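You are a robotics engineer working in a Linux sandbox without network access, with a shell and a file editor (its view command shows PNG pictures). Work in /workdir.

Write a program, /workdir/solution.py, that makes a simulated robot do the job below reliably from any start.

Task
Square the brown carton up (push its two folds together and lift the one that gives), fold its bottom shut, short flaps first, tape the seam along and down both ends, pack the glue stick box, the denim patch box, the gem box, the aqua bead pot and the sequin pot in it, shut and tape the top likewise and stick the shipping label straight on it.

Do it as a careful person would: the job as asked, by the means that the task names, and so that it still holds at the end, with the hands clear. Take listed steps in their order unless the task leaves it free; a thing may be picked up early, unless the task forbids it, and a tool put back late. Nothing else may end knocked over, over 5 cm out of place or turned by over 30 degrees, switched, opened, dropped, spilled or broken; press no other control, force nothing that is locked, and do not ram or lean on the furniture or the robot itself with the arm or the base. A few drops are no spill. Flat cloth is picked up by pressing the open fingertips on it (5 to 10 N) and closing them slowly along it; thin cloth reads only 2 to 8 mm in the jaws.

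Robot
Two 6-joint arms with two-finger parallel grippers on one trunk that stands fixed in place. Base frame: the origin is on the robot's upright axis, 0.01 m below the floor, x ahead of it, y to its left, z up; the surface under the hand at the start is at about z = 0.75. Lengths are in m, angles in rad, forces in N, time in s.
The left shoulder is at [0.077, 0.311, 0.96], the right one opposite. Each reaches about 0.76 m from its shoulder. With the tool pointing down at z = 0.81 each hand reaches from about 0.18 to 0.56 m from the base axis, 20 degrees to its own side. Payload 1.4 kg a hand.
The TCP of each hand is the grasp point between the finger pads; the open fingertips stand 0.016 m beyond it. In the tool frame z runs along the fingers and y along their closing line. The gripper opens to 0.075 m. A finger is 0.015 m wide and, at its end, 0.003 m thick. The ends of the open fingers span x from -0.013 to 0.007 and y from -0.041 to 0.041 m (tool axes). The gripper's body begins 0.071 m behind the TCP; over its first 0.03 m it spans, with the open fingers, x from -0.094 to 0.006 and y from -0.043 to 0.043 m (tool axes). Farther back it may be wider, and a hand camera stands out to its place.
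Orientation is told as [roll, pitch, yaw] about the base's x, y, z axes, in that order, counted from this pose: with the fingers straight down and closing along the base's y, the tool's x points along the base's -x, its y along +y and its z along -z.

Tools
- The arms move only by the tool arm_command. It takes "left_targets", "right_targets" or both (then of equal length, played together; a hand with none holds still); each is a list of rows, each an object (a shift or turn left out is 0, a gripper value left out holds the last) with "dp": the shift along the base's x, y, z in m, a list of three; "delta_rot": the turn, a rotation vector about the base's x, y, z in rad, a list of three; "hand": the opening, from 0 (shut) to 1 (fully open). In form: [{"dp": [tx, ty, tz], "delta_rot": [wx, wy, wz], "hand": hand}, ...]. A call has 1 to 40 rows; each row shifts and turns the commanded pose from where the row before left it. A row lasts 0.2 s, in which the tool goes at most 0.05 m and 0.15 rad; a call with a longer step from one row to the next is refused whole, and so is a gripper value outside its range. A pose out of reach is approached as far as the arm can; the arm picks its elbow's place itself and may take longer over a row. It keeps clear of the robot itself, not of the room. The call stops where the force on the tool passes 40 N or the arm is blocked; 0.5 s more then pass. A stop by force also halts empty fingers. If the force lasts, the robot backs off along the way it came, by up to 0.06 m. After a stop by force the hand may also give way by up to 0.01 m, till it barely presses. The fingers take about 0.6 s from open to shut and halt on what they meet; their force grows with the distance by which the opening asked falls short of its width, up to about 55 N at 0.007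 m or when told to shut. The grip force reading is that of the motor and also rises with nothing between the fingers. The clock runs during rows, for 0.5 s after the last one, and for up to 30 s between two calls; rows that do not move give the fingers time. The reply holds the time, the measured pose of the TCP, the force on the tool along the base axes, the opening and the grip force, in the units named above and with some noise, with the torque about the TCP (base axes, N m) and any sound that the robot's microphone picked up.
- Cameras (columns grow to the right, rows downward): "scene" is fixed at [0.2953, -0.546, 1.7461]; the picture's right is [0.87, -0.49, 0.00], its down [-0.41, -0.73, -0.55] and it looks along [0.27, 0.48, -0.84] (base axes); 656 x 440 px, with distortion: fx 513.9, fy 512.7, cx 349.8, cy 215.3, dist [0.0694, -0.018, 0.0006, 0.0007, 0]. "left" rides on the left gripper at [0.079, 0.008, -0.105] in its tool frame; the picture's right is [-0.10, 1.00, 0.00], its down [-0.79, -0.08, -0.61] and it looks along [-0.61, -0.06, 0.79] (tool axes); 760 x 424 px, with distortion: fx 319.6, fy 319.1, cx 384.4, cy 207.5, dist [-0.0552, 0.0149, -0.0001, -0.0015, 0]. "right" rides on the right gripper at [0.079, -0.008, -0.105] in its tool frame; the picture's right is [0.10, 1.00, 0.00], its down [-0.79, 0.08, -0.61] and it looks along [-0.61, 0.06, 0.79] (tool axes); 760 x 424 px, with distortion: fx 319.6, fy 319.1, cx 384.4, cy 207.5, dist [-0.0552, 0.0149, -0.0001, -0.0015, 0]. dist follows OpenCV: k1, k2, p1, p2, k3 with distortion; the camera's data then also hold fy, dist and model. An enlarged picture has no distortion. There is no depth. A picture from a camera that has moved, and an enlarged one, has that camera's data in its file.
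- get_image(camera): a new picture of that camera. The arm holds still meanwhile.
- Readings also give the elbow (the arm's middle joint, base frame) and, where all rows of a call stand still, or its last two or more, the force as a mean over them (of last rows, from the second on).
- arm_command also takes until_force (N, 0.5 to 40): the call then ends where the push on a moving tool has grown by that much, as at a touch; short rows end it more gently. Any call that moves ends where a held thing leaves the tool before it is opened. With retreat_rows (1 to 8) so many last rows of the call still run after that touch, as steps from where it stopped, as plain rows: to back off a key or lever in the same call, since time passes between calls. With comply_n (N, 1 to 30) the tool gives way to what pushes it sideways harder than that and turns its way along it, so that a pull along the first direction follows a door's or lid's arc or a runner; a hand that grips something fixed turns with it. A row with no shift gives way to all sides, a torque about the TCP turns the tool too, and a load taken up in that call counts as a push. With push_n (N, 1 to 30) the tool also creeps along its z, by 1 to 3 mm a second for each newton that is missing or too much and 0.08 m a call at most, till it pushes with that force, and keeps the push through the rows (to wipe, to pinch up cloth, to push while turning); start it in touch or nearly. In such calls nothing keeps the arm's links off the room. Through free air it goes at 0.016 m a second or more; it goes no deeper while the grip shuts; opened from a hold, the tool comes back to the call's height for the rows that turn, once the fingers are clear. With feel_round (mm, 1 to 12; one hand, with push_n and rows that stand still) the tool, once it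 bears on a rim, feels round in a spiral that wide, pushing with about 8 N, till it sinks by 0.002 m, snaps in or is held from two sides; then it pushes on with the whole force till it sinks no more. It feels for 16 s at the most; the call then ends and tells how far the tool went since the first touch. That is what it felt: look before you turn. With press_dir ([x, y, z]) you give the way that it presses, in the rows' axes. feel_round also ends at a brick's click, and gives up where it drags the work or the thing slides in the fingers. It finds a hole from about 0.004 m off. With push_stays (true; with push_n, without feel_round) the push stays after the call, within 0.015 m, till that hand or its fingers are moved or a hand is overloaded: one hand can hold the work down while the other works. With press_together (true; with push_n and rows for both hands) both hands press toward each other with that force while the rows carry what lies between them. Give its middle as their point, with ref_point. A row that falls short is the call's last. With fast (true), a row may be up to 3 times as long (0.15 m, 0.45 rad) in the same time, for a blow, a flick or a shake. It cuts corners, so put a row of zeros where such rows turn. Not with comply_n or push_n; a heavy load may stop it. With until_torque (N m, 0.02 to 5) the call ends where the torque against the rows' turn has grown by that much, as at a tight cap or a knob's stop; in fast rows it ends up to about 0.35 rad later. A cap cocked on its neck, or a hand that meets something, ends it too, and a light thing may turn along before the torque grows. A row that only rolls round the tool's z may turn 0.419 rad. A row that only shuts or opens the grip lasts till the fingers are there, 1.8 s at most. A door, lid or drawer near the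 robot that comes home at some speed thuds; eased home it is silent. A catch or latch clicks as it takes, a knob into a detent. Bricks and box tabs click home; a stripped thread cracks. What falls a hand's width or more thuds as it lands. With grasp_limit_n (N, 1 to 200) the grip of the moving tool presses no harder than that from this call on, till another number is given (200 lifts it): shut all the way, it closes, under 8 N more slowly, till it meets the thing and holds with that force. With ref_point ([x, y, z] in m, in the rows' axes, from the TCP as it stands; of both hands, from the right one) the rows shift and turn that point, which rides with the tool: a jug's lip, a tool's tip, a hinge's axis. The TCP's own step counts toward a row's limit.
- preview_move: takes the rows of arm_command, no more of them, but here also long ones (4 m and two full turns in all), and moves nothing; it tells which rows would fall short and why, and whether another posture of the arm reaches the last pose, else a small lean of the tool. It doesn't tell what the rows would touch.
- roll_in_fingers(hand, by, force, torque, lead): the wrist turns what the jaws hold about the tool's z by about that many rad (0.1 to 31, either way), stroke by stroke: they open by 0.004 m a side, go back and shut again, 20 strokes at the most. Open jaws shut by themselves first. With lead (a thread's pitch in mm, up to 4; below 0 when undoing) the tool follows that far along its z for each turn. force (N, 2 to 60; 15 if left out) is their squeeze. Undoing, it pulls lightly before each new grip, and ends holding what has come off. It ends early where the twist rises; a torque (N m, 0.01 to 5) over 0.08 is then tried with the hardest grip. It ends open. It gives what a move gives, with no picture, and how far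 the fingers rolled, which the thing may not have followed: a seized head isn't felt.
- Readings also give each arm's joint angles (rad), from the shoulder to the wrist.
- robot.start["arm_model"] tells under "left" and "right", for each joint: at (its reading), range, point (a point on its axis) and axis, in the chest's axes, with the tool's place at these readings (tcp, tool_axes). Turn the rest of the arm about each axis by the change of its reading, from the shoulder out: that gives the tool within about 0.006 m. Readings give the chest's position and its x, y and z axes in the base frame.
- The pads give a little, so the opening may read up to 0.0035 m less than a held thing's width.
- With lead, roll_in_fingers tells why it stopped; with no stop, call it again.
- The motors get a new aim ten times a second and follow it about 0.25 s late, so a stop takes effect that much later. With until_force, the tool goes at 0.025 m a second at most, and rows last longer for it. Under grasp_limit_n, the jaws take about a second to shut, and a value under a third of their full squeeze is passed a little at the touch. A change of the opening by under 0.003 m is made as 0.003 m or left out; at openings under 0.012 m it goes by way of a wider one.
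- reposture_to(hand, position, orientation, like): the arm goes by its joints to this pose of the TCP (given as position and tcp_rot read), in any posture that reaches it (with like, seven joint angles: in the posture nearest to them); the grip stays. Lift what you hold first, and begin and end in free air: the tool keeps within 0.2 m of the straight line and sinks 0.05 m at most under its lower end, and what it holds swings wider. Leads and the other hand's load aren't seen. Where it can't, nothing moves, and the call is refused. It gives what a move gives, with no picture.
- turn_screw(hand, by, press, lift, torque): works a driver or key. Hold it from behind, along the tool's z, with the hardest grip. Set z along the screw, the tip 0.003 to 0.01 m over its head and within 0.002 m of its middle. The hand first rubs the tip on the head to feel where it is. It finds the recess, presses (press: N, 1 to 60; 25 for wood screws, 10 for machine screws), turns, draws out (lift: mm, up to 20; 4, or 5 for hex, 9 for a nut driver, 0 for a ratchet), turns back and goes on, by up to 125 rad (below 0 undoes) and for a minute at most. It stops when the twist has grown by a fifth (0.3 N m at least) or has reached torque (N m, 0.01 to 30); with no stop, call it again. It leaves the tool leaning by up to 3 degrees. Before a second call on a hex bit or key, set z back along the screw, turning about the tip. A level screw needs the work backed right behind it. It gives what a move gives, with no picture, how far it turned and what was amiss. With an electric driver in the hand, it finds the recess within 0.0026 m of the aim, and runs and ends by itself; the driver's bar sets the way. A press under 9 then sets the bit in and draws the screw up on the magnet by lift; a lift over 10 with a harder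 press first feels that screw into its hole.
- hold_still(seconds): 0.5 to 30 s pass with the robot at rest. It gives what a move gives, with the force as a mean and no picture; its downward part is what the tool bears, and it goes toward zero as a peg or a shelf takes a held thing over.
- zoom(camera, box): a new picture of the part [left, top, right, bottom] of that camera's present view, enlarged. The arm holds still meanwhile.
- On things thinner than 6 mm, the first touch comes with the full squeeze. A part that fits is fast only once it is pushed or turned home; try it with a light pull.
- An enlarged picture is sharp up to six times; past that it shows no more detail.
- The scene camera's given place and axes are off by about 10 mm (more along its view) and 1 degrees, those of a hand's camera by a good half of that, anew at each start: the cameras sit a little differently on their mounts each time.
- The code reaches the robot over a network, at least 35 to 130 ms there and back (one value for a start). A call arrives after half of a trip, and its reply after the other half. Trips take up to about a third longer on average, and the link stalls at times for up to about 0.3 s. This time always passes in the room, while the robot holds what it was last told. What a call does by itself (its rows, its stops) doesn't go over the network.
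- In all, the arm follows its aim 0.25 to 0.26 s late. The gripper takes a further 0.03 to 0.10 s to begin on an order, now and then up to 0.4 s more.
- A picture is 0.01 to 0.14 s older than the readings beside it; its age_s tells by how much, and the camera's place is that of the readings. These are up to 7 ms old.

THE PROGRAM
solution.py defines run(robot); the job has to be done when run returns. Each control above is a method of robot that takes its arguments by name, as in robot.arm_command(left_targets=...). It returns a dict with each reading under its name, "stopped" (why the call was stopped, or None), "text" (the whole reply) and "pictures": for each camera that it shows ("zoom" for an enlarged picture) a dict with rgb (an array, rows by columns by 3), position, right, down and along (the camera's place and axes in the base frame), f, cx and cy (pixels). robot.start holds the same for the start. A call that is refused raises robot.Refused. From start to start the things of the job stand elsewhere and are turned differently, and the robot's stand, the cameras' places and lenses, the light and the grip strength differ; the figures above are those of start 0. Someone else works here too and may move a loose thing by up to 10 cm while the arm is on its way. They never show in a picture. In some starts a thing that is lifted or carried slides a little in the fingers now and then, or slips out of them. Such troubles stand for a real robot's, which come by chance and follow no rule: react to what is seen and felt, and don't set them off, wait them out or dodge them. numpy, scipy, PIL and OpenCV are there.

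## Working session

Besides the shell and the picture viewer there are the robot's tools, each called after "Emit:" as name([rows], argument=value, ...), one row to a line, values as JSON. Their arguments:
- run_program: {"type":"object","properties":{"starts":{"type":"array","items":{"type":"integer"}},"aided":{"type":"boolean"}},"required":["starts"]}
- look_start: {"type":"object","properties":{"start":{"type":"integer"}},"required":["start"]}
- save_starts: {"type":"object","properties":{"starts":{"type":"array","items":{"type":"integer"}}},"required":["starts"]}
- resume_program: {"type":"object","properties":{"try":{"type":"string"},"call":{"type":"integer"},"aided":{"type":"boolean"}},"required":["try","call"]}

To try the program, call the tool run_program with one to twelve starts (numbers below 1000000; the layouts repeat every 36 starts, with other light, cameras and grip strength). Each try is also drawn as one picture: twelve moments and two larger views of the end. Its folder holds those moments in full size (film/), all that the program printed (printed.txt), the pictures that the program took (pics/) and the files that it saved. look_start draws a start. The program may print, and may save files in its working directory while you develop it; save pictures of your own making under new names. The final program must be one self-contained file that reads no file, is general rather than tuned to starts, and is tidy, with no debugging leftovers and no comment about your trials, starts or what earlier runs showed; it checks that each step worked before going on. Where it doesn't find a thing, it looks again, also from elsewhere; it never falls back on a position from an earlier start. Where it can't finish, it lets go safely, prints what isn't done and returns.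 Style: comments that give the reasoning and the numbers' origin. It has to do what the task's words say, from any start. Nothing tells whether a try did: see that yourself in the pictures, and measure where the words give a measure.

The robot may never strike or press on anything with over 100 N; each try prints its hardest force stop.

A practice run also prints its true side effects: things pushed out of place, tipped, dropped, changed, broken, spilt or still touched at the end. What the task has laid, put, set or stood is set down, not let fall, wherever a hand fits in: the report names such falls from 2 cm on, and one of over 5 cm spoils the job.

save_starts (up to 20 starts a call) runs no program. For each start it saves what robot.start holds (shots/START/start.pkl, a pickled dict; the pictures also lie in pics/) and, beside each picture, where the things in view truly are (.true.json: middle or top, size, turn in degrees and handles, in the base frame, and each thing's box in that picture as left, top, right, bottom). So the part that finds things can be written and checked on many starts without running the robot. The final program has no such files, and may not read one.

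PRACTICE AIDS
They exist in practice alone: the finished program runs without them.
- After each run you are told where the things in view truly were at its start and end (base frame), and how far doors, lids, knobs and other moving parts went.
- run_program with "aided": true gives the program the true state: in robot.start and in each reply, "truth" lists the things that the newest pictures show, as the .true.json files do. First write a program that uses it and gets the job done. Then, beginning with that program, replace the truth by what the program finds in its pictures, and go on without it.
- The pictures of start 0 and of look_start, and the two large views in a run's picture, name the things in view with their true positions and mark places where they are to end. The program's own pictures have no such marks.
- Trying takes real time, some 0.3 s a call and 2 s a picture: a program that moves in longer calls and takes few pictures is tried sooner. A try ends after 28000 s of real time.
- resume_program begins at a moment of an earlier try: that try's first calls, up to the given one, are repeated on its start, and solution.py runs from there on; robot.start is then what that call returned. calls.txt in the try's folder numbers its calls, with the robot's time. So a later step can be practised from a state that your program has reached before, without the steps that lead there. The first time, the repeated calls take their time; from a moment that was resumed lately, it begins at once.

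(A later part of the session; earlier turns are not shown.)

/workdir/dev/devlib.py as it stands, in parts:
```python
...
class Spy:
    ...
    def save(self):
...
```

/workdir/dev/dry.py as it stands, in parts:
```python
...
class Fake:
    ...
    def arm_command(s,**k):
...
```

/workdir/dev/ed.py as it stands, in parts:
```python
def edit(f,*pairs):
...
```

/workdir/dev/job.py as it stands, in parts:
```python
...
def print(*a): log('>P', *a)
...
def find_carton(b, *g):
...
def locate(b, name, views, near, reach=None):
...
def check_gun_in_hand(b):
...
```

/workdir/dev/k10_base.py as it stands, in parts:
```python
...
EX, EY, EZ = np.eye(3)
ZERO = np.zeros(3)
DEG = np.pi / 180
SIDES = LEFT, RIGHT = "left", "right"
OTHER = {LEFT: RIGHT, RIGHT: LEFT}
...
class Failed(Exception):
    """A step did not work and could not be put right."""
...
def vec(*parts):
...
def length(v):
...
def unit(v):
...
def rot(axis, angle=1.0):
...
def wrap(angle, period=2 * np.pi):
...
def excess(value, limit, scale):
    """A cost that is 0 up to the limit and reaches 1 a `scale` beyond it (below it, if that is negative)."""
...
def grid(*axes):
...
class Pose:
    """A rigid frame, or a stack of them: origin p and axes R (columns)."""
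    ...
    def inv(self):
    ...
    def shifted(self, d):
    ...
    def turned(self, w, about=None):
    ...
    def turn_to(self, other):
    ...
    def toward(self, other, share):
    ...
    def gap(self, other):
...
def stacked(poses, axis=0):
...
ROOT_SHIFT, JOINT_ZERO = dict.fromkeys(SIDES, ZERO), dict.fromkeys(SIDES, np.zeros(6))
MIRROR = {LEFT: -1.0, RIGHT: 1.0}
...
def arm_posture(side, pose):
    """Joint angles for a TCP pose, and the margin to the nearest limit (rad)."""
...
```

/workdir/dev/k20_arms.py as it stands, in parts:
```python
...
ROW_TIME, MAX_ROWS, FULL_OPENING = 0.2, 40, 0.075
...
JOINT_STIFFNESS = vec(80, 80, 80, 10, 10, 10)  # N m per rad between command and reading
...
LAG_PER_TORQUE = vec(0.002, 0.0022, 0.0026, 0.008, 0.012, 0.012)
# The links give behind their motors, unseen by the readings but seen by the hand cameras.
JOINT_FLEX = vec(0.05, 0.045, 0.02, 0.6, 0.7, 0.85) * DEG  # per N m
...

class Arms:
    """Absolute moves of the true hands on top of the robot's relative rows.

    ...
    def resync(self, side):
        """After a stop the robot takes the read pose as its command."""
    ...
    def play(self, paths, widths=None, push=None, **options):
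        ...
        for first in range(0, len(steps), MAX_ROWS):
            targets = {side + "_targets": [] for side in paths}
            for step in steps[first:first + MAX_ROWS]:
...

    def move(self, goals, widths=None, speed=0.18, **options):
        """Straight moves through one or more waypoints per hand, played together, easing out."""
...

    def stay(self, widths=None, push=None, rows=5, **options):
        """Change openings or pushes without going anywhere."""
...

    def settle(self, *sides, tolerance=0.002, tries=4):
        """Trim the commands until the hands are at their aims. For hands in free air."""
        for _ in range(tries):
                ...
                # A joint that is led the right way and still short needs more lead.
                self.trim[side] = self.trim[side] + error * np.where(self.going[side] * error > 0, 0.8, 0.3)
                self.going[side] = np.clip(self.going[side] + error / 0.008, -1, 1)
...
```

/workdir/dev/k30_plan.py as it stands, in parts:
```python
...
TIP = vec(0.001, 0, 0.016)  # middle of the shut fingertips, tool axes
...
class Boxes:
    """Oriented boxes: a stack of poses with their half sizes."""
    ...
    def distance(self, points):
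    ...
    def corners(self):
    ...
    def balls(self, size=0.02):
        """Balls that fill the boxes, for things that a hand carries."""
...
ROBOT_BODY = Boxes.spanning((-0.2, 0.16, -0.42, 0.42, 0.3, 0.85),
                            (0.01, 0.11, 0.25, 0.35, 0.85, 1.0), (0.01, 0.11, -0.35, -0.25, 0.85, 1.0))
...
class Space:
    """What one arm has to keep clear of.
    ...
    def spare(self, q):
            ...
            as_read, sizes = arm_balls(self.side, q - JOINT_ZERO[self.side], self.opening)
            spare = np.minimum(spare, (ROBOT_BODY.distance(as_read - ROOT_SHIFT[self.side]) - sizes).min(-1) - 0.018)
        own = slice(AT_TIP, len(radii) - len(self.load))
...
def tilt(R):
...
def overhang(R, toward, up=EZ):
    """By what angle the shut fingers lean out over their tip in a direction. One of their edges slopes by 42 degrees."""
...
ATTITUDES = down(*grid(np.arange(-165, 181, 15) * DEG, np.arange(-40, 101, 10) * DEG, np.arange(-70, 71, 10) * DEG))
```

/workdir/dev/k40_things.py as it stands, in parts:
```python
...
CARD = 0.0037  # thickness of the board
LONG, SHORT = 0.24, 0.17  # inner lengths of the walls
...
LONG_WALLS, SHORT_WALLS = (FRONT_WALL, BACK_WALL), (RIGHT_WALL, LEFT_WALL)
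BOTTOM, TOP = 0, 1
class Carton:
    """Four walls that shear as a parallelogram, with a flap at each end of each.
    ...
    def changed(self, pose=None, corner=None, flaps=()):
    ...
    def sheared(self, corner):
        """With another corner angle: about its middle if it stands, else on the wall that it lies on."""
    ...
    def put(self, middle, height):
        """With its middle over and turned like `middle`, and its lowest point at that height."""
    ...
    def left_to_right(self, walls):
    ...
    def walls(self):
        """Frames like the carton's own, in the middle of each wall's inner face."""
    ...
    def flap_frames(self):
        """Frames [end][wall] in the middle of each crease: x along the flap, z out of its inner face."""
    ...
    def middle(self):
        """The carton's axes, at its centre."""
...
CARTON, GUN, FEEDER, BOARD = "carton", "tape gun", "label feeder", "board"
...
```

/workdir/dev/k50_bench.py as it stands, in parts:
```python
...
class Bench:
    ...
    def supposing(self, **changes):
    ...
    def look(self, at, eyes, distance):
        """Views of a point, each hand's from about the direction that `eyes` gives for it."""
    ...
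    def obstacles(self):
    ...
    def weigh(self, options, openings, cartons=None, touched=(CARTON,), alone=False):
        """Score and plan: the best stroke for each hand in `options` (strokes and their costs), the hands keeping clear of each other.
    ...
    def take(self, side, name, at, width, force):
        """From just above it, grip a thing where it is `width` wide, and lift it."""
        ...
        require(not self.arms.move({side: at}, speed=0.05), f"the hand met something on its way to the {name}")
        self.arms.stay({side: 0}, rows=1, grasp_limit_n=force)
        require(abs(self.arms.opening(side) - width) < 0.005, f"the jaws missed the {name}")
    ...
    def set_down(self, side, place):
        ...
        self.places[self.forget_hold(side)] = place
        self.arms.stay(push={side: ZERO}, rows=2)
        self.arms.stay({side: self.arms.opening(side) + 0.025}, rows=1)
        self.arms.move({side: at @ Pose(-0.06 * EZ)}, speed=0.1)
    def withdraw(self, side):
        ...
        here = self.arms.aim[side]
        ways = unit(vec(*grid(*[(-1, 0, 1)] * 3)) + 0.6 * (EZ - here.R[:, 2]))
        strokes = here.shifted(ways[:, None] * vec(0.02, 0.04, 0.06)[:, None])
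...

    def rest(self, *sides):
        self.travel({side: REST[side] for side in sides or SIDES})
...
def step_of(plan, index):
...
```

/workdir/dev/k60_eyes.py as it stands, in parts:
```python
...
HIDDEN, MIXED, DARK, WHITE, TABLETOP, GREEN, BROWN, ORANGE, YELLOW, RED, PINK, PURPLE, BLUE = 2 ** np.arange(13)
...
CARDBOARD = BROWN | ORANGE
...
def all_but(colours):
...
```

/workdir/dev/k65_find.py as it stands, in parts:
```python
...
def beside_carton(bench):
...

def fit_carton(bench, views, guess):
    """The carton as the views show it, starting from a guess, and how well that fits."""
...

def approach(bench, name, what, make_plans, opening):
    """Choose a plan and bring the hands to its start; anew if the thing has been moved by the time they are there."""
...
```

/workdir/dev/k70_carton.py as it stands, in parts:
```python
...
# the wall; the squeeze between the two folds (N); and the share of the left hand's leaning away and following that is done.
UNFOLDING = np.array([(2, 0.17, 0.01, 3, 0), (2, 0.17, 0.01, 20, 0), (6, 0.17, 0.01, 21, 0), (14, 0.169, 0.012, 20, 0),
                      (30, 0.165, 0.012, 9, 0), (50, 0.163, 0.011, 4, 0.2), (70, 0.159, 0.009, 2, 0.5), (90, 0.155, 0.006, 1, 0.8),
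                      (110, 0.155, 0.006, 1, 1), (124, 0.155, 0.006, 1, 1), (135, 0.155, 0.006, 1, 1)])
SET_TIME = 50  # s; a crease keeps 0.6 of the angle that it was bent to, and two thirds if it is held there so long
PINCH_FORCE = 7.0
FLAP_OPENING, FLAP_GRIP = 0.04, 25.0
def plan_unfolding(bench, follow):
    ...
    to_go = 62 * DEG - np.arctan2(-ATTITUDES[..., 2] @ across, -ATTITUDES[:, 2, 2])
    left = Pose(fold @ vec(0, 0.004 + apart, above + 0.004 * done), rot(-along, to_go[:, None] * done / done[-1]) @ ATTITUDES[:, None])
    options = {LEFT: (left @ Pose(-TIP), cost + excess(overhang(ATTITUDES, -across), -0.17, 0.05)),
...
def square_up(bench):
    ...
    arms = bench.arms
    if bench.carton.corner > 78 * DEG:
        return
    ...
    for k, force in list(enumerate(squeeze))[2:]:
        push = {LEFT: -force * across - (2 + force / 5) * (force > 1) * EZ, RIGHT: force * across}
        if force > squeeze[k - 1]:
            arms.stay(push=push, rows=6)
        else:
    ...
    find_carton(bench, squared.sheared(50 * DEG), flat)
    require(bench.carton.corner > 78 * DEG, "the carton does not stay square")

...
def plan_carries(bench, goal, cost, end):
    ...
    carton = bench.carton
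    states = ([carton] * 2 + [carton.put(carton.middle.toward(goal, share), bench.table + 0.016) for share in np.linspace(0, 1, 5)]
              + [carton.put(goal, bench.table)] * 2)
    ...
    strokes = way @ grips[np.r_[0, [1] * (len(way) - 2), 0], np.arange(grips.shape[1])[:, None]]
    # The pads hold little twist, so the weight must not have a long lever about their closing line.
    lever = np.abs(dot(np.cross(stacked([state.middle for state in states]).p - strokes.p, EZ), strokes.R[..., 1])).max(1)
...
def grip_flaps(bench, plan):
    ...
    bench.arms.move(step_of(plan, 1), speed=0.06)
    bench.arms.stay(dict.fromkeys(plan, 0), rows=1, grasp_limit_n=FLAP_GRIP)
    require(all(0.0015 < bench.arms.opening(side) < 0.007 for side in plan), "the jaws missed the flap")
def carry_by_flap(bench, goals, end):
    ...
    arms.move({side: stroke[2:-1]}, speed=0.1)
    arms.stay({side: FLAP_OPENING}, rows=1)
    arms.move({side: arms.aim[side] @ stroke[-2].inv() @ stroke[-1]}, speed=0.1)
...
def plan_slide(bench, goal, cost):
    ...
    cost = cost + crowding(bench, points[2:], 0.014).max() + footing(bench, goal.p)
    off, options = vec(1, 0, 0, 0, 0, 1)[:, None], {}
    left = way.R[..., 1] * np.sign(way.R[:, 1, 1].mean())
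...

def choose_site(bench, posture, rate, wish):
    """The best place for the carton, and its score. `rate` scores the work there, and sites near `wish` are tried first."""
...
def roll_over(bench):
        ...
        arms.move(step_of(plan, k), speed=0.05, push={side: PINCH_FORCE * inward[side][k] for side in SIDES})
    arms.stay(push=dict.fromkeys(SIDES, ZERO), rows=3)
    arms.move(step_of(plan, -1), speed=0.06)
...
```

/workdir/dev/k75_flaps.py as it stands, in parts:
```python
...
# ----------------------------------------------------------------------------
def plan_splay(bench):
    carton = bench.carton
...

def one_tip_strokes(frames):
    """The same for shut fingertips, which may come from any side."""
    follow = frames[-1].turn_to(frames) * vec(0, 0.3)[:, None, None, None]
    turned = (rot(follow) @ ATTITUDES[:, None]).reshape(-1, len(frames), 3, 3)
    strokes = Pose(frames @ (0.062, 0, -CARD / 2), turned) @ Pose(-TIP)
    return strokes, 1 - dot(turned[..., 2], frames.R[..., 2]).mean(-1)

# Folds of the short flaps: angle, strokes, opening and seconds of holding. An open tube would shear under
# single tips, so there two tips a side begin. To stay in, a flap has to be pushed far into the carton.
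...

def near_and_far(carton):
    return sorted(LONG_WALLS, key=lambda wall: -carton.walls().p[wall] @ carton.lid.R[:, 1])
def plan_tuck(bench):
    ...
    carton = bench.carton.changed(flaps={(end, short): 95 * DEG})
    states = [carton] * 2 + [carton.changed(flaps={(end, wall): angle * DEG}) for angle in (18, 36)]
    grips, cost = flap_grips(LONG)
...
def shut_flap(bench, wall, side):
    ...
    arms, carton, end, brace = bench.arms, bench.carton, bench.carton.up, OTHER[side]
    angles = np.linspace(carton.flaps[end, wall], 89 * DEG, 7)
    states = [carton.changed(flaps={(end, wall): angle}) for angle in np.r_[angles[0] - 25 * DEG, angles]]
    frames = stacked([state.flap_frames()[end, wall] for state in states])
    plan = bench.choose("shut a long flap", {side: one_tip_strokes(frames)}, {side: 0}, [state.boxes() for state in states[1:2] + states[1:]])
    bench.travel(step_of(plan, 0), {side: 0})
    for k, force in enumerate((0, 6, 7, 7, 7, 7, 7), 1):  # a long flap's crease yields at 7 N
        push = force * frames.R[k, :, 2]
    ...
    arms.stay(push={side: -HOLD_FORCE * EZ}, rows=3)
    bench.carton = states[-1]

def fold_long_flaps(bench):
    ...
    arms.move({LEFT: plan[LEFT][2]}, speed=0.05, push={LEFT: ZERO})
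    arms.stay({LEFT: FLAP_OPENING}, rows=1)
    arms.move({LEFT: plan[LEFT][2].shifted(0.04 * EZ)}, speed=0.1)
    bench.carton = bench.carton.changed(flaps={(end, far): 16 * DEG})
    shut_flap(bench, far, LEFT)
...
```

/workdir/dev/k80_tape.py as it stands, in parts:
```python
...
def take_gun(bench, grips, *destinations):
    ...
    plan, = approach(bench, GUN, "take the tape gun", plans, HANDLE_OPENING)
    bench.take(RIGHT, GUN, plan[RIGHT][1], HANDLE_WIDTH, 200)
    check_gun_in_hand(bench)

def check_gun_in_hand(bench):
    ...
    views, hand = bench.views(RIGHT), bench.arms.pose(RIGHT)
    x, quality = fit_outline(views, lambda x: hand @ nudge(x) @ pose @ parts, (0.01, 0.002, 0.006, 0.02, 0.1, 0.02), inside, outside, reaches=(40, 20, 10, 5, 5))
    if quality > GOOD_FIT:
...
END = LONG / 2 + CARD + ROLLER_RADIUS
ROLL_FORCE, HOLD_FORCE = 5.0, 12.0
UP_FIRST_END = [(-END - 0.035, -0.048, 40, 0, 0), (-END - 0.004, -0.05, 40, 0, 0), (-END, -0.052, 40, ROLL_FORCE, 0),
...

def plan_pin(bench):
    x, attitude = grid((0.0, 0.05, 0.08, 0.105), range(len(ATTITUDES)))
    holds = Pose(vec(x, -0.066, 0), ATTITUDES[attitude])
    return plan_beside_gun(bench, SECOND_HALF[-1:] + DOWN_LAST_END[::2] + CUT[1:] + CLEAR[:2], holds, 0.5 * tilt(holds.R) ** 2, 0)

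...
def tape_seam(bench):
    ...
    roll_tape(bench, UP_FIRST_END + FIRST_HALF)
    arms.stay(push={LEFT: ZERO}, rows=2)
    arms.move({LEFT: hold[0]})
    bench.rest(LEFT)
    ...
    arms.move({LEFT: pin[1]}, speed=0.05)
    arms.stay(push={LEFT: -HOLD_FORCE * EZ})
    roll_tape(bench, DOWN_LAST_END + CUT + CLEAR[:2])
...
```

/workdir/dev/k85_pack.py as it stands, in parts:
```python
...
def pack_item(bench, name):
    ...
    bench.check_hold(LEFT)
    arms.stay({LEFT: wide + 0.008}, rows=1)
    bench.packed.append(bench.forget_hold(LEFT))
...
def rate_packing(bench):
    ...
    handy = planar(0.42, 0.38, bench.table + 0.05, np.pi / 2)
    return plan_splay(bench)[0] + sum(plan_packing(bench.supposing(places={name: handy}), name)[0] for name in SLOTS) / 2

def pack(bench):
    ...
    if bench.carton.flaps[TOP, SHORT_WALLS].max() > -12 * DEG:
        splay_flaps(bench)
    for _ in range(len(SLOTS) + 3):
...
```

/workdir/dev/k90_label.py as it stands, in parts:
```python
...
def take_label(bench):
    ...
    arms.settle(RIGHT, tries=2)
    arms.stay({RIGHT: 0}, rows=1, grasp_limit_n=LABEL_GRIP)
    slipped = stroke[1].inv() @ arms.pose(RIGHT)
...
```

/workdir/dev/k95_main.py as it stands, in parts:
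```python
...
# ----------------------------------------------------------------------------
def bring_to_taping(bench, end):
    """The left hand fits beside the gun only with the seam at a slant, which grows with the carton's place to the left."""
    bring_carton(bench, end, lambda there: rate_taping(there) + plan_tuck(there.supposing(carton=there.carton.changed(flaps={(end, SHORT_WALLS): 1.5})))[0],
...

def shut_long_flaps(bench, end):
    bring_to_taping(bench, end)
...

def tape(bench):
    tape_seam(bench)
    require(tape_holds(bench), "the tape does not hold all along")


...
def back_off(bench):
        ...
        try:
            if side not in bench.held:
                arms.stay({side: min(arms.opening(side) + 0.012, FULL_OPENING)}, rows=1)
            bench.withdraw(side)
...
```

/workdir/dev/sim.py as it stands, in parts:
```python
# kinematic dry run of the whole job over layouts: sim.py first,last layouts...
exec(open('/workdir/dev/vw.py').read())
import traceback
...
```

```bash
cd /workdir; cat dev/ed.py; cat > /tmp/e1.py <<'EOF'
exec(open('/workdir/dev/ed.py').read())
edit('k20',
(('    def stay(self, widths=None','    def settle('),'''    def press(self, push, rows=3):
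        """Change the pushes without going anywhere."""
        return self.play({side: [self.aim[side]] * rows for side in push}, push=push)

    def jaws(self, widths, **options):
        """Open or shut fingers. A row that does nothing else lasts till they are there."""
        self.width.update(widths)
        self._send({side: [{"hand": hand_value(width)}] for side, width in widths.items()}, options)

'''),
(('            targets = {side + "_targets": [] for side in paths}','    def move('),'''            rows = {side: [] for side in paths}
            for step in steps[first:first + MAX_ROWS]:
                for side, goal in step.items():
                    here, self.sent[side] = self.sent[side], goal
                    rows[side].append({"dp": (goal.p - here.p).tolist(), "delta_rot": here.turn_to(goal).tolist(),
                                       **({"hand": hand_value(widths[side])} if side in widths else {})})
            stopped = self._send(rows, options)
            if stopped:
                return stopped
        return None

    def _send(self, rows, options):
        self.reply = self.robot.arm_command(**{side + "_targets": rows[side] for side in rows}, **options)
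        stopped = self.reply["stopped"] or ("out of reach" in self.reply["text"] and "out of reach")
        for side in rows if stopped else ():
            self.resync(side)
        return stopped

'''),
('''class Arms:''','''def hand_value(width):
    return float(np.clip(width / FULL_OPENING, 0, 1))


class Arms:'''),
('''# The links give behind''','''MAX_TRIM = vec(4, 4, 4, 1.5, 1.5, 0.5) / JOINT_STIFFNESS  # so that a blocked hand presses some 10 N harder at most
# The links give behind'''),
('''until the hands are at their aims. For hands in free air."""''','''until the hands are at their aims. For hands that nothing fixed holds back."""'''),
('''self.trim[side] = self.trim[side] + error * np.where(self.going[side] * error > 0, 0.8, 0.3)''',
 '''self.trim[side] = np.clip(self.trim[side] + error * np.where(self.going[side] * error > 0, 0.8, 0.3), -MAX_TRIM, MAX_TRIM)'''))
edit('k30',('''(ROBOT_BODY.distance(as_read - ROOT_SHIFT[self.side]) - sizes).min(-1) - 0.018)''','''3 * (ROBOT_BODY.distance(as_read - ROOT_SHIFT[self.side]) - sizes - 0.016).min(-1))'''))
edit('k50',
('self.arms.stay({side: 0}, rows=1, grasp_limit_n=force)','self.arms.jaws({side: 0}, grasp_limit_n=force)'),
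('''        self.arms.stay(push={side: ZERO}, rows=2)
        self.arms.stay({side: self.arms.opening(side) + 0.025}, rows=1)''','''        self.arms.press({side: ZERO})
        self.arms.jaws({side: self.arms.opening(side) + 0.025})'''),
(('        ways = unit(vec(*grid(*[(-1, 0, 1)] * 3)) + 0.6','    def rest('),'''        ways = unit(np.vstack([vec(*grid(*[(-1, 0, 1)] * 3)) + 0.6 * (EZ - here.R[:, 2]), EZ, -here.R[:, 2]]))
        strokes = here.shifted(ways[:, None] * np.linspace(0.01, 0.06, 6)[:, None])
        space = Space(side, self.obstacles(), Boxes(), self.balls(OTHER[side]), self.arms.opening(side), self.load[side])
        q, room = arm_posture(side, strokes)
        if space.spare(arm_posture(side, here)[0]) < 0.01:
            spare = np.minimum(space.spare(q), 0.01)
            merit = spare.mean(1) + 3 * spare.min(1) + np.minimum(room.min(1), 0) + 0.005 * ways @ (EZ - here.R[:, 2])
            self.arms.move({side: strokes[merit.argmax()]}, speed=0.06)

'''))
edit('k70',
(('UNFOLDING = np.array','SET_TIME'),'''UNFOLDING = np.array([(2, 0.17, 0.01, 3, 0), (2, 0.17, 0.01, 20, 0), (6, 0.17, 0.01, 21, 0), (14, 0.169, 0.012, 20, 0),
                      (30, 0.165, 0.012, 9, 0), (48, 0.163, 0.011, 4, 0), (60, 0.161, 0.01, 2, 0), (75, 0.158, 0.008, 2, 0.35),
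                      (92, 0.155, 0.006, 1, 0.75), (110, 0.155, 0.006, 1, 1), (124, 0.155, 0.006, 1, 1), (135, 0.155, 0.006, 1, 1)])
'''),
('PINCH_FORCE = 7.0','SQUARE_ENOUGH = 68 * DEG  # the short flaps do the rest as they go in between the long ones\nPINCH_FORCE = 12.0'),
('''    left = Pose(fold @ vec(0, 0.004 + apart, above + 0.004 * done), rot''','''    # Rubber tips jam on the table, so the left one climbs its wall a little before it goes anywhere.
    climb = 0.01 * (angle > 55 * DEG)
    left = Pose(fold @ vec(0, 0.004 + apart - climb / np.tan(angle), above + climb), rot'''),
('''    if bench.carton.corner > 78 * DEG:''','''    if bench.carton.corner > SQUARE_ENOUGH:'''),
('''require(bench.carton.corner > 78 * DEG,''','''require(bench.carton.corner > SQUARE_ENOUGH,'''),
('(force > 1) * EZ','(force > 2) * EZ'),
('arms.stay(push=push, rows=6)','arms.press(push, rows=6)'),
('''    states = ([carton] * 2 + [carton.put(carton.middle.toward(goal, share), bench.table + 0.016) for share in np.linspace(0, 1, 5)]''',
'''    # Level fingers would bring the forearm onto the robot's body, so they take a lying carton a little from above.
    pitch = 12 * DEG * np.cross(carton.pose.R[:, 0] * (1 if end == TOP else -1), EZ)
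    states = ([carton] * 2 + [carton.put(carton.middle.turned(pitch).toward(goal, share), bench.table + 0.016) for share in np.linspace(0, 1, 5)]'''),
('''    # The pads hold little twist''','''    strokes = strokes.turned(np.outer(np.arange(len(way)) < 2, pitch), strokes.p[:, 1:2])
    # The pads hold little twist'''),
('bench.arms.stay(dict.fromkeys(plan, 0), rows=1, grasp_limit_n=FLAP_GRIP)','bench.arms.jaws(dict.fromkeys(plan, 0), grasp_limit_n=FLAP_GRIP)'),
('arms.stay({side: FLAP_OPENING}, rows=1)','arms.jaws({side: FLAP_OPENING})'),
(('    off, options = vec(1, 0, 0, 0, 0, 1)','def choose_site'),'''    # Low on a lying carton, which would shear otherwise, but as clear of the table as may be.
    height = carton.middle.p[2] if carton.up is not None else bench.table + (0.018 if carton.corner > 20 * DEG else 0.005)
    line = vec(*way.p.T[:2], height)[:, None] + way.R[:, None, :, 1] * np.sign(way.R[:, 1, 1].mean()) * np.arange(-0.25, 0.25, 0.001)[:, None]
    within = np.flatnonzero(carton.boxes().distance(line[0]) < 0.003)
    left, off, options = unit(line[:, 1] - line[:, 0]), vec(1, 0, 0, 0, 0, 1)[:, None], {}
    for side, out, edge in zip(SIDES, (left, -left), (within[-1] - 3, within[0] + 3)):
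        options[side] = (Pose(line[:, edge] + off * (0.016 * out + 0.05 * EZ), ATTITUDES[:, None]) @ Pose(-TIP),
                         cost / 2 + tilt(ATTITUDES) ** 2 + excess(overhang(ATTITUDES[:, None], -out[:, None]).min(1), -0.4, -0.2))
    score, plan = bench.weigh(options, dict.fromkeys(SIDES, 0), [state.boxes() for state in states], (CARTON, BOARD))
    return score, (plan, left, states[-1])


def slide_carton(bench, goals):
    """Slide the carton to the best of the `goals`, between two fingertips on its ends."""
    arms = bench.arms
    plan, left, slid = approach(bench, CARTON, "slide the carton", lambda: [plan_slide(bench, *goal) for goal in goals], 0)
    arms.move({side: plan[side][0].shifted(-0.035 * EZ) for side in SIDES}, speed=0.06)
    arms.settle(*SIDES, tolerance=0.003, tries=3)
    arms.move({side: plan[side][0].shifted(-0.05 * EZ) for side in SIDES}, speed=0.04)
    before, bench.carton = bench.carton, slid
    for k in range(1, len(left) - 1):
        arms.move(step_of(plan, k), speed=0.04, push={side: MIRROR[side] * 4 * left[k] for side in SIDES})
    arms.move({side: plan[side][-1].shifted(-0.04 * EZ) for side in SIDES}, speed=0.04, push=dict.fromkeys(SIDES, ZERO))
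    arms.move(step_of(plan, -1), speed=0.08)
    find_carton(bench, before)


'''),
('arms.stay(push=dict.fromkeys(SIDES, ZERO), rows=3)','arms.press(dict.fromkeys(SIDES, ZERO))'))
edit('k75',
(('def plan_splay(bench):','def one_tip_strokes'),'''# Angles in degrees through which the jaws lead a short flap. It stays at about the last.
OUTWARD, INWARD = (-18, -36, -54, -26), (18, 36, 54, 32)


def plan_bend(bench, walls, angles):
    """`walls` gives, for one hand or both, the short wall whose upper flap it bends."""
    carton, end = bench.carton, bench.carton.up
    states = [carton] * 2 + [carton.changed(flaps={(end, tuple(walls.values())): angle * DEG}) for angle in (*angles, angles[-1])]
    if angles[0] > 0:  # the flap's edges then square the carton
        states[3:] = [state.sheared(np.clip(state.corner, 86 * DEG, 94 * DEG)) for state in states[3:]]
    grips, cost = flap_grips(SHORT)
    off = vec(np.r_[0.04, np.zeros(len(states) - 2), 0.04], 0, 0)
    options = {side: (stacked([state.flap_frames()[end, wall] for state in states]) @ grips[:, None].shifted(off), cost) for side, wall in walls.items()}
    score, plan = bench.weigh(options, dict.fromkeys(walls, FLAP_OPENING), [state.boxes() for state in states], alone=True)
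    return score, (plan, states[-1])


def bend_flaps(bench, choices, angles):
    """Bend short flaps in the jaws, which neither shoves nor shears the carton."""
    arms = bench.arms
    plan, bent = approach(bench, CARTON, "bend a short flap", lambda: [plan_bend(bench, walls, angles) for walls in choices], FLAP_OPENING)
    grip_flaps(bench, plan)
    bench.carton = bent
    # The crease's moment would lift that end of the carton with about 1 N.
    arms.move(step_of(plan, 2), speed=0.04, push=dict.fromkeys(plan, -3 * (angles[0] > 0) * EZ))
    arms.move({side: stroke[3:-2] for side, stroke in plan.items()}, speed=0.04)
    arms.move(step_of(plan, -2), speed=0.04, push=dict.fromkeys(plan, ZERO))
    arms.jaws(dict.fromkeys(plan, FLAP_OPENING))
    arms.move(step_of(plan, -1), speed=0.1)
    find_carton(bench)


'''),
('''def one_tip_strokes(frames):
    """The same for shut fingertips, which may come from any side."""''','''def flap_pushes(frames):
    """Ways for shut fingertips to follow a flap's outer face through its `frames`, and their costs."""'''),
('(0.062, 0, -CARD / 2)','(0.064, 0, -CARD / 2)'),
(('# Folds of the short flaps: angle','def near_and_far'),'''def plan_fold(bench):
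    """To stay in, a short flap has to be pushed far into the carton."""
    carton, end = bench.carton.sheared(np.pi / 2), bench.carton.up
    angles = np.linspace(carton.flaps[end, SHORT_WALLS], 122 * DEG, 7)
    states = [carton.changed(flaps={(end, SHORT_WALLS): pair}) for pair in (angles[0] - 22 * DEG, *angles)]
    frames = {side: stacked([state.flap_frames()[end, wall] for state in states]) for side, wall in carton.left_to_right(SHORT_WALLS).items()}
    boxes = [state.boxes() for state in states[1:2] + states[1:]]
    score, plan = bench.weigh({side: flap_pushes(frames[side]) for side in SIDES}, dict.fromkeys(SIDES, 0), boxes)
    return score, (plan, frames, carton.changed(flaps={(end, SHORT_WALLS): 85 * DEG}))


def fold_pair(bench):
    """Fold both short flaps at once, so that the two pushes cancel and the carton stays where it is."""
    arms = bench.arms
    plan, frames, folded = approach(bench, CARTON, "fold the short flaps", lambda: [plan_fold(bench)], 0)
    before, bench.carton = bench.carton, folded
    for k, force in enumerate((0, 2, 3, 4, 4.5, 5, 6), 1):  # a short flap's crease yields at 4.8 N
        arms.move(step_of(plan, k), speed=0.06, push={side: force * frames[side].R[k, :, 2] for side in SIDES})
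    bench.wait(30)
    arms.move({side: plan[side][-2:0:-1] for side in SIDES}, speed=0.1, push=dict.fromkeys(SIDES, ZERO))
    find_carton(bench, before)


'''),
('''    states = [carton] * 2 + [carton.changed(flaps={(end, wall): angle * DEG}) for angle in (18, 36)]''',
 '''    states = [carton] * 2 + [carton.changed(flaps={(end, wall): max(angle * DEG, carton.flaps[end, wall])}) for angle in (18, 36)]'''),
('89 * DEG, 7)','89 * DEG, 13)'),
('{side: one_tip_strokes(frames)}','{side: flap_pushes(frames)}'),
(('    for k, force in enumerate((0, 6, 7, 7','    bench.carton = states[-1]'),'''    for k in range(1, len(states)):
        push = min(4 * (k - 1), 7.5) * frames.R[k, :, 2]  # a long flap's crease yields at 7.5 N
        arms.move(step_of(plan, k), speed=0.05, push={side: push, brace: (*-0.9 * push[:2], arms.push[brace][2])})
        # A tip that trails slides toward the crease, where it needs ever more force.
        if k < len(states) - 2:
            arms.settle(side, tolerance=0.004, tries=2)
        require(length(arms.pose(side).p - arms.aim[side].p) < 0.016, "the fingertip slid off its place on a long flap")
    arms.press({side: -HOLD_FORCE * EZ})
'''),
('arms.stay({LEFT: FLAP_OPENING}, rows=1)','arms.jaws({LEFT: FLAP_OPENING})'),
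('''    arms.move({LEFT: plan[LEFT][2].shifted(0.04 * EZ)}, speed=0.1)
    bench.carton = bench.carton.changed(flaps={(end, far): 16 * DEG})''','''    bench.carton = bench.carton.changed(flaps={(end, far): max(16 * DEG, before.flaps[end, far])})
    arms.move({LEFT: plan[LEFT][2].shifted(0.04 * bench.carton.flap_frames().R[end, far, :, 0])}, speed=0.1)'''))
edit('k80',
('''    bench.take(RIGHT, GUN, plan[RIGHT][1], HANDLE_WIDTH, 200)
    check_gun_in_hand(bench)''','''    bench.take(RIGHT, GUN, plan[RIGHT][1], HANDLE_WIDTH, 200)'''),
('''pose @ parts, (0.01, 0.002, 0.006, 0.02, 0.1, 0.02), inside, outside, reaches=(40, 20, 10, 5, 5))''','''pose @ parts[:1], (0.008, 0.002, 0.006, 0.01, 0.06, 0.01), inside, outside,
                             reaches=(40, 30, 20, 10, 5, 5))'''),
('ROLL_FORCE, HOLD_FORCE = 5.0, 12.0','ROLL_FORCE, HOLD_FORCE, PIN_FORCE = 5.0, 12.0, 19.0'),
('''holds, 0.5 * tilt(holds.R) ** 2, 0)''','''holds, 0.5 * tilt(holds.R) ** 2 + (x / 0.08) ** 2, 0)'''),
('''def plan_pin(bench):
''','''def plan_pin(bench):
    """A fingertip pins the carton to the table; near a corner it would only be a pivot."""
'''),
('''    arms.stay(push={LEFT: ZERO}, rows=2)
    arms.move({LEFT: hold[0]})''','''    arms.press({LEFT: ZERO})
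    arms.move({LEFT: hold[0]})'''),
('arms.stay(push={LEFT: -HOLD_FORCE * EZ})','arms.press({LEFT: -PIN_FORCE * EZ}, rows=6)'),
('''    arms.stay(push={LEFT: ZERO}, rows=2)''','''    arms.press({LEFT: ZERO})'''))
edit('k85',
('arms.stay({LEFT: wide + 0.008}, rows=1)','arms.jaws({LEFT: wide + 0.008})'),
('plan_splay(bench)[0]','plan_bend(bench, bench.carton.left_to_right(SHORT_WALLS), OUTWARD)[0]'),
('''        splay_flaps(bench)''','''        # The hand with its camera is nearly as long as the carton, so the short flaps have to make way.
        bend_flaps(bench, [bench.carton.left_to_right(SHORT_WALLS)], OUTWARD)'''))
edit('k90',('arms.stay({RIGHT: 0}, rows=1, grasp_limit_n=LABEL_GRIP)','arms.jaws({RIGHT: 0}, grasp_limit_n=LABEL_GRIP)'))
edit('k95',
(('def bring_to_taping','def shut_long_flaps'),'''def taping_wish(x, y, yaw):
    """The left hand fits beside the gun only with the seam at a slant, which grows with the carton's place to the left."""
    return ((x - 0.46) / 0.03) ** 2 + ((y + 0.02) / 0.06) ** 2 + ((yaw - 42 - 110 * y) / 7) ** 2


def rate_closing(bench):
    folded = bench.carton.sheared(np.pi / 2).changed(flaps={(bench.carton.up, SHORT_WALLS): 85 * DEG})
    return rate_taping(bench.supposing(carton=folded)) + plan_tuck(bench.supposing(carton=folded))[0]


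def fold_short_flaps(bench, end):
    bring_carton(bench, end, rate_closing, taping_wish)
    # Pushed by fingertips, the open tube would shear until its short flaps stand between the long ones.
    for wall in SHORT_WALLS if end == BOTTOM else ():
        if bench.carton.flaps[end, wall] < 15 * DEG:
            bend_flaps(bench, [{side: wall} for side in SIDES], INWARD)
    fold_pair(bench)
    require(bench.carton.flaps[end, SHORT_WALLS].min() > 70 * DEG, "a short flap sprang back")


'''),
('''    bring_to_taping(bench, end)
    fold_long''','''    bring_carton(bench, end, rate_closing, taping_wish)
    fold_long'''),
('''def tape(bench):
''','''def tape(bench):
    if rate_taping(bench) > 6:
        bring_carton(bench, None, rate_taping, taping_wish)
'''),
('''        arms.stay(push={side: ZERO}, rows=2)''','''        arms.press({side: ZERO})'''),
('''            if side not in bench.held:
                arms.stay({side: min(arms.opening(side) + 0.012, FULL_OPENING)}, rows=1)''','''            if side not in bench.held and 0.001 < arms.opening(side) < 0.03:
                arms.jaws({side: FLAP_OPENING})'''))
EOF
python3 /tmp/e1.py; grep -n "stay(" dev/k*.py dev/job.py dev/devlib.py; cat dev/job.py; sed -n '/def events/,/^def /p' dev/vw.py
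```

```text
def edit(f,*pairs):
    import glob
    f,=glob.glob('/workdir/dev/'+f+'*.py') if not f.endswith('.py') else ['/workdir/dev/'+f]
    s=open(f).read()
    for a,b in pairs:
        if isinstance(a,tuple):
            i=s.index(a[0]); j=s.index(a[1],i+1) if a[1] else len(s); s=s[:i]+b+s[j:]
        else:
            assert s.count(a)==1,(f,a,s.count(a)); s=s.replace(a,b)
    open(f,'w').write(s)

# ---- whole job with vision checked against (and, with SUBST, mended by) the truth ----
SUBST = True; LAST = 12; FIRST = None
def print(*a): log('>P', *a)
def mm(v): return np.round(1000 * np.asarray(v)).astype(int)
def fresh(robot, n0):
    robot.seen = set().union(*[e['truth'] for e in VIEWLOG[n0:]]); return robot.seen
def truth_carton(b, n0, guess):
    r = b.robot
    if sum(k.startswith('brown carton') for k in fresh(r, n0)) < 4: return None
    t = true_carton(r, guess.changed(guess.pose.shifted(-b.off))); return t.changed(t.pose.shifted(b.off))
def differ(a, t):
    d, w, f = a.middle.p - t.middle.p, length(a.middle.turn_to(t.middle)) / DEG, (a.flaps - t.flaps) / DEG
    c = (a.corner - t.corner) / DEG
    return f"d{mm(d)} r{w:.0f} c{c:.0f} f{np.round(f[:, :].ravel()[np.abs(f).argmax()]):.0f}@{np.abs(f).argmax()}", length(d[:2]) > 0.012 or w > 6 or abs(c) > 8 or np.abs(f).max() > 14
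def show(c):
    m = c.middle.p
    return f"({m[0]:.3f},{m[1]:.3f},{c.lid.yaw / DEG - 90:.0f}) up{c.up} c{c.corner / DEG:.0f} " + ' '.join(','.join(f'{a / DEG:.0f}' for a in e) for e in c.flaps)
_find_carton, _has_moved, _locate, _check_gun = find_carton, has_moved, locate, check_gun_in_hand
def find_carton(b, *g):
    n0, exp, err, views = len(VIEWLOG), b.carton, None, []
    try: views = _find_carton(b, *g)
    except Failed as e: err = e
    t = truth_carton(b, n0, exp)
    EVENTS.append(dict(kind='carton', n=b.robot.n, views=(n0, len(VIEWLOG)), exp=plain(exp), guesses=plain(g), got=plain(b.carton), truth=plain(t), step=b.step, state=b.robot.state_fn()))
    if t is not None:
        text, bad = differ(b.carton, t)
        log(f'> #{b.robot.n} C', show(t), '| moved', differ(t, exp)[0], '| seen', text, 'BAD' * int(bad), err or '')
        if SUBST and (bad or err):
            t.flaps[(exp.flaps == np.pi / 2) & (np.abs(t.flaps - np.pi / 2) < 0.1)] = np.pi / 2
            if t.up is not None: t = t.put(Pose(t.middle.p, axes(t.pose.R[:, 2] * (1, 1, 0), EZ * t.pose.R[2, 0])), b.table)
            b.carton, err = t, None
    if err: raise err
    return views
def has_moved(b, name, sides):
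    n0, exp = len(VIEWLOG), b.carton; st = b.robot.state_fn()
    out = _has_moved(b, name, sides)
    EVENTS.append(dict(kind='moved', name=name, n=b.robot.n, views=(n0, n0 + (len(sides) or 2)), out=out, step=b.step, state=st))
    if out: log(f'> #{b.robot.n} has_moved', name)
    return out
def locate(b, name, views, near, reach=None):
    ok = _locate(b, name, views, near, reach)
    if hasattr(b, 'off') and b.robot.truth:
        t = true_place(b.robot, name).shifted(b.off); p = b.places.get(name, t); d = p.p - t.p
        w = 0 if 'pot' in name else wrap(p.yaw - t.yaw, np.pi if name in ITEM_SIZES else 2 * np.pi) / DEG
        log('>' if not ok or length(d) > 0.006 or abs(w) > 4 else '-', f'#{b.robot.n} locate', name, ok, mm(d), round(w))
    return ok
def check_gun_in_hand(b):
    was = b.held[RIGHT][1] if RIGHT in b.held else None; n0 = len(VIEWLOG); st = b.robot.state_fn()
    _check_gun(b); now = b.held[RIGHT][1]
    EVENTS.append(dict(kind='gun', n=b.robot.n, views=(n0, len(VIEWLOG)), step=b.step, state=st))
    s = ''
    if 'red tape gun' in fresh(b.robot, n0): s = 'handle err ' + str(mm(b.arms.pose(RIGHT) @ now @ (-0.129, -0.027, 0.029) - b.off - b.robot.truth['red tape gun']['handles'][0]))
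    log(f'> #{b.robot.n} gun roller', mm(now @ ROLLER - was @ ROLLER), s)
def experiment(robot, A):
    b = DevBench(robot, A)
    for k, step in list(enumerate(JOB + [TIDYING]))[getattr(b, 'step', 0) if FIRST is None else FIRST:LAST + 1]:
        b.step = k; robot.states[robot.n] = robot.state_fn(); log(f'> STEP {k} #{robot.n} t={A.reply["t"]:.0f}')
        ok = attempt(b, *step)
        if k == 0 and ok and robot.truth:
            robot.seen = set(robot.truth); d = {n: p.p - true_place(robot, n).p for n, p in b.places.items()}; d[CARTON] = b.carton.middle.p - true_carton(robot).middle.p
            b.off = vec(*np.median(list(d.values()), 0)[:2], d[CARTON][2])
            log('> off', mm(b.off), 'worst', max((mm(length((v - b.off)[:2])), n) for n, v in d.items()))
        if not ok: log('> GAVE UP', k); break
    else: b.step = LAST + 1; log(f'> END #{robot.n} t={A.reply["t"]:.0f}')
    if LAST == 12 and ok: back_off(b)
def events(n,s,kind):
    "yields event, bench at that time, its coloured views"
    E=pickle.load(open(rundir(n,s)+'/events.pkl','rb')); L=pickle.load(open(rundir(n,s)+'/views.pkl','rb'))
    for e in E:
        if e['kind']!=kind: continue
        def load(e=e):
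            ns={x['n'] for x in L[e['views'][0]:e['views'][1]]}; V=run_views(n,s,lambda x:x['n'] in ns)
            b=bench0(); vars(b).update(unplain(e['state'])); colour_views(V,b.gains); b.arms=StillArms(V[-1]); return b,V
        yield unplain({k:v for k,v in e.items() if k!='state'}),load
```

```bash
cd /workdir; cat > /tmp/e2.py <<'EOF'
exec(open('/workdir/dev/ed.py').read())
edit('k65',
(('def fit_carton','def approach'),'''def fit_carton(bench, views, guess, leeway=1.0):
    """The carton as the views show it, starting from a guess, and how well that fits."""
    def state(x):
        carton = guess.sheared(guess.corner + x[3])
        return Carton(carton.pose.turned(x[2] * EZ, guess.middle.p).shifted(vec(*x[:2], 0)), carton.corner, guess.flaps + free * x[4:].reshape(2, 4))

    # Flaps that are turned in keep the carton square. Those that it stands on and those that are taped stay as they are.
    shear = 0.3 if guess.flaps.max() < 40 * DEG else 0.03
    free = (guess.flaps != np.pi / 2) & np.array([[guess.up != TOP], [guess.up != BOTTOM]])
    x, quality = fit_outline(views, lambda x: state(x).boxes().corners(), np.r_[leeway * vec(0.03, 0.03, 0.25, shear), [0.15 * leeway**0.5] * 8],
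                             CARDBOARD | DARK * (leeway < 1), all_but(CARDBOARD), beside_carton(bench), (30, 20, 12, 7, 4, 4)[2 * (leeway < 1):])
    return state(x), quality


def seek_carton(bench, views, guess):
    """Fits for a carton that is about as guessed, but may be anywhere near, turned, and sheared while it is open."""
    foot = Pose(vec(*guess.middle.p[:2], bench.table))
    for shape in [guess] + [guess.sheared(60 * DEG)] * int(guess.flaps.max() < 40 * DEG and guess.corner > 70 * DEG):
        pattern = [(0.97 * (shape.boxes().balls(0.025)[:, :3] - foot.p), CARDBOARD)]
        place = search(views, pattern, foot, 0.35, np.arange(-90, 90, 10) * DEG, beside_carton(bench))
        for turn in np.arange(0, 180, 30) * DEG:
            yield fit_carton(bench, views, shape.changed(Pose(place.p, rot(EZ, wrap(place.yaw + turn, np.pi))) @ foot.inv() @ shape.pose))


def find_carton(bench, *other_guesses):
    """Look at the carton. If it isn't as expected, it may be as one of the other guesses; a second look has to confirm that."""
    views, guesses = [], (bench.carton, *other_guesses)
    for eyes in VIEWPOINTS:
        views += bench.look(bench.carton.middle.p, {side: eyes[side] for side in SIDES if side not in bench.held}, 0.42)
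        carton, quality = fit_carton(bench, views, bench.carton)
        if quality < 0.72:
            other = max((fit for guess in guesses for fit in seek_carton(bench, views, guess)), key=lambda fit: fit[1])
            carton, quality = other if other[1] > quality + 0.03 else (carton, quality)
        as_expected = (carton.middle.gap(bench.carton.middle) < (0.04, 0.35)).all()
        if quality > 0.4:
            bench.carton = carton
        if quality > 0.6 and (as_expected or eyes is VIEWPOINTS[-1]):
            return views
    raise Failed("the carton can't be made out")


def has_moved(bench, name, sides):
    """Look from where the hands are whether a thing is still in its place, and find it again if not."""
    views = bench.views(*sides)
    if name == CARTON:
        # From so near little of the outline shows, so another place counts only if it fits clearly better.
        (_, staying), (seen, moving) = [fit_carton(bench, views, bench.carton, leeway) for leeway in (0.06, 1)]
        if staying > 0.45 and (moving < staying + 0.05 or (bench.carton.middle.gap(seen.middle) < (0.012, 0.1)).all()):
            return False
        find_carton(bench)
        return True
    before = bench.places[name]
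    if not locate(bench, name, views, before):
        find(bench, name, before.p)
        return True
    return (before.gap(bench.places[name]) > (0.004, 0.06)).any()


'''))
EOF
python3 /tmp/e2.py; cat > /tmp/t1.py <<'EOF'
exec(open('/workdir/dev/vw.py').read())
rng=np.random.default_rng(0)
for s in map(int,sys.argv[1:]):
    out=[]; n=c=0
    for e,load in events(64,s,'moved'):
        if e['name']!=CARTON: continue
        b,V=load()
        def dec(cart):
            (_, st), (seen, mv) = [fit_carton(b, V, cart, l) for l in (0.06, 1)]
            return not(st > 0.45 and (mv < st + 0.05 or (cart.middle.gap(seen.middle) < (0.012, 0.1)).all())), st, mv
        r=dec(b.carton); out.append(f"{r[1]:.2f}/{r[2]:.2f}"+'!'*int(r[0]))
        for d in (0.03,0.07):
            a=rng.uniform(0,6.28); n+=1; c+=dec(b.carton.changed(b.carton.pose.shifted(d*vec(np.cos(a),np.sin(a),0))))[0]
    print(s,' '.join(out),'caught',c,n,flush=True)
EOF
python3 /tmp/t1.py 2 12 28 & python3 /tmp/t1.py 18 22 31; wait
```

```text
18 0.90/0.92 0.93/0.94 0.88/0.73 0.81/0.59 0.61/0.88! caught 9 10
2 0.82/0.82 0.89/0.90 0.78/0.41 0.68/0.57 0.80/0.86 0.55/0.54 0.50/0.68! 0.75/0.75 0.78/0.72 0.80/0.63 0.80/0.75 caught 19 22
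22 0.95/0.95 0.83/0.75 0.87/0.85 0.74/0.25 0.72/0.25 0.82/0.79 0.79/0.83 0.74/0.74 0.89/0.79 0.82/0.64 0.86/0.88 0.72/0.68 0.64/0.51 0.72/0.71 0.70/0.70 0.73/0.81 0.84/0.53 0.82/0.65 caught 30 36
12 0.94/0.92 0.88/0.88 0.87/0.63 0.86/0.71 0.90/0.79 0.73/0.79 0.92/0.86 0.74/0.76 0.79/0.83 0.54/0.61 0.86/0.68 0.88/0.85 0.89/0.87 0.64/0.66 0.85/0.76 0.89/0.84 0.17/0.62! 0.70/0.61 caught 31 36
31 0.78/0.78 0.91/0.87 0.80/0.52 0.78/0.43 0.45/0.47 0.81/0.73 0.75/0.79 0.58/0.52 0.85/0.88 0.86/0.68 0.77/0.75 caught 22 22
28 0.93/0.90 0.75/0.81 0.92/0.91 0.85/0.57 0.87/0.85 0.65/0.83 0.87/0.71 0.77/0.76 0.69/0.61 0.80/0.61 0.74/0.75 caught 22 22
```

```bash
cd /workdir; cat > /tmp/t2.py <<'EOF'
exec(open('/workdir/dev/vw.py').read())
def differ(a, t):
    d, w, f = a.middle.p - t.middle.p, length(a.middle.turn_to(t.middle)) / DEG, (a.flaps - t.flaps) / DEG
    c = (a.corner - t.corner) / DEG
    return f"d{mm(d)} r{w:.0f} c{c:.0f} f{np.abs(f).max():.0f}"
for arg in sys.argv[1:]:
  s,ns=arg.split(':'); s=int(s); ns=list(map(int,ns.split(',')))
  for e,load in events(64,s,'carton'):
    if e['n'] not in ns: continue
    b,V=load(); b.carton=e['exp']; t=time.time(); it=iter(range(0,20,2)); used=[]
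    def look(*a):
        k=next(it); used.append(k); return V[k:k+2]
    b.look=look
    try: find_carton(b,*e['guesses']); err=''
    except Failed as x: err=x
    print(s,e['n'],len(V),len(used),differ(b.carton,e['truth']),'exp',differ(e['exp'],e['truth']),err,round(time.time()-t),flush=True)
EOF
python3 /tmp/t2.py 22:406 18:199 & python3 /tmp/t2.py 28:223 31:233; wait; cat >> dev/stubs.py <<'EOF'
KinArms.jaws=lambda s,w,**o: s.width.update(w)
EOF
```

```text
22 406 2 2 d[3 1 1] r0 c-1 f4 exp d[163  65   1] r2 c-1 f4  2
28 223 6 2 d[ 2 -1 -1] r0 c-0 f2 exp d[ 5  1 -1] r30 c33 f49  3
31 233 6 2 d[ 2  1 -1] r1 c0 f7 exp d[ -3 -47  -1] r66 c30 f52  3
18 199 6 3 d[ 13   6 -21] r10 c-4 f32 exp d[-195 -148  -20] r52 c-1 f1 the carton can't be made out 6
```

```bash
cd /workdir; cat > /tmp/t1.py <<'EOF'
exec(open('/workdir/dev/vw.py').read())
rng=np.random.default_rng(0)
_fo=fit_outline
R=[]
for s in map(int,sys.argv[2:]):
    for e,load in events(64,s,'moved'):
        if e['name']!=CARTON: continue
        b,V=load()
        for d in (0,0.03,0.05,0.08):
            a=rng.uniform(0,6.28); cart=b.carton.changed(b.carton.pose.shifted(d*vec(np.cos(a),np.sin(a),0))); row=[s,e['n'],d]
            for ins,outs in ((CARDBOARD,all_but(CARDBOARD)),(CARDBOARD|DARK,all_but(CARDBOARD|DARK)),(CARDBOARD|DARK,all_but(CARDBOARD))):
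                fit_outline=lambda v,m,sp,i,o,*r:_fo(v,m,sp,ins,outs,*r)
                (_, st), (seen, mv) = [fit_carton(b, V, cart, l) for l in (0.06, 1)]
                row+=[st,mv,(cart.middle.gap(seen.middle)/(0.012,0.1)).max()]
            R.append(row)
np.save(sys.argv[1],R)
EOF
python3 /tmp/t1.py /tmp/a.npy 2 12 28 & python3 /tmp/t1.py /tmp/b.npy 18 22 31; wait; python3 -c "
import numpy as np
R=np.vstack([np.load('/tmp/a.npy'),np.load('/tmp/b.npy')]); d=R[:,2]
for t in range(3):
  for l in range(3):
    for th in (0.4,0.45,0.5,0.55):
      st=R[:,3+3*t]; stl=R[:,3+3*l]; mv=R[:,4+3*l]; g=R[:,5+3*l]
      m=(st<th)|((mv>st+0.05)&(g>1))
      if m[d==0].sum()<8: print(t,l,th,[int(m[d==x].sum()) for x in (0,.03,.05,.08)],(d==0).sum())
"
```

```text
1 1 0.4 [7, 72, 72, 72] 74
1 1 0.45 [7, 73, 74, 74] 74
1 2 0.4 [6, 72, 73, 72] 74
1 2 0.45 [6, 73, 74, 74] 74
2 0 0.4 [3, 64, 67, 64] 74
2 0 0.45 [3, 64, 71, 68] 74
2 0 0.5 [4, 67, 71, 70] 74
2 0 0.55 [5, 69, 71, 70] 74
2 1 0.4 [2, 70, 67, 65] 74
2 1 0.45 [2, 70, 70, 68] 74
2 1 0.5 [3, 70, 70, 70] 74
2 1 0.55 [4, 70, 71, 70] 74
2 2 0.4 [2, 69, 68, 67] 74
2 2 0.45 [2, 69, 71, 69] 74
2 2 0.5 [3, 70, 71, 70] 74
2 2 0.55 [4, 70, 71, 70] 74
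```

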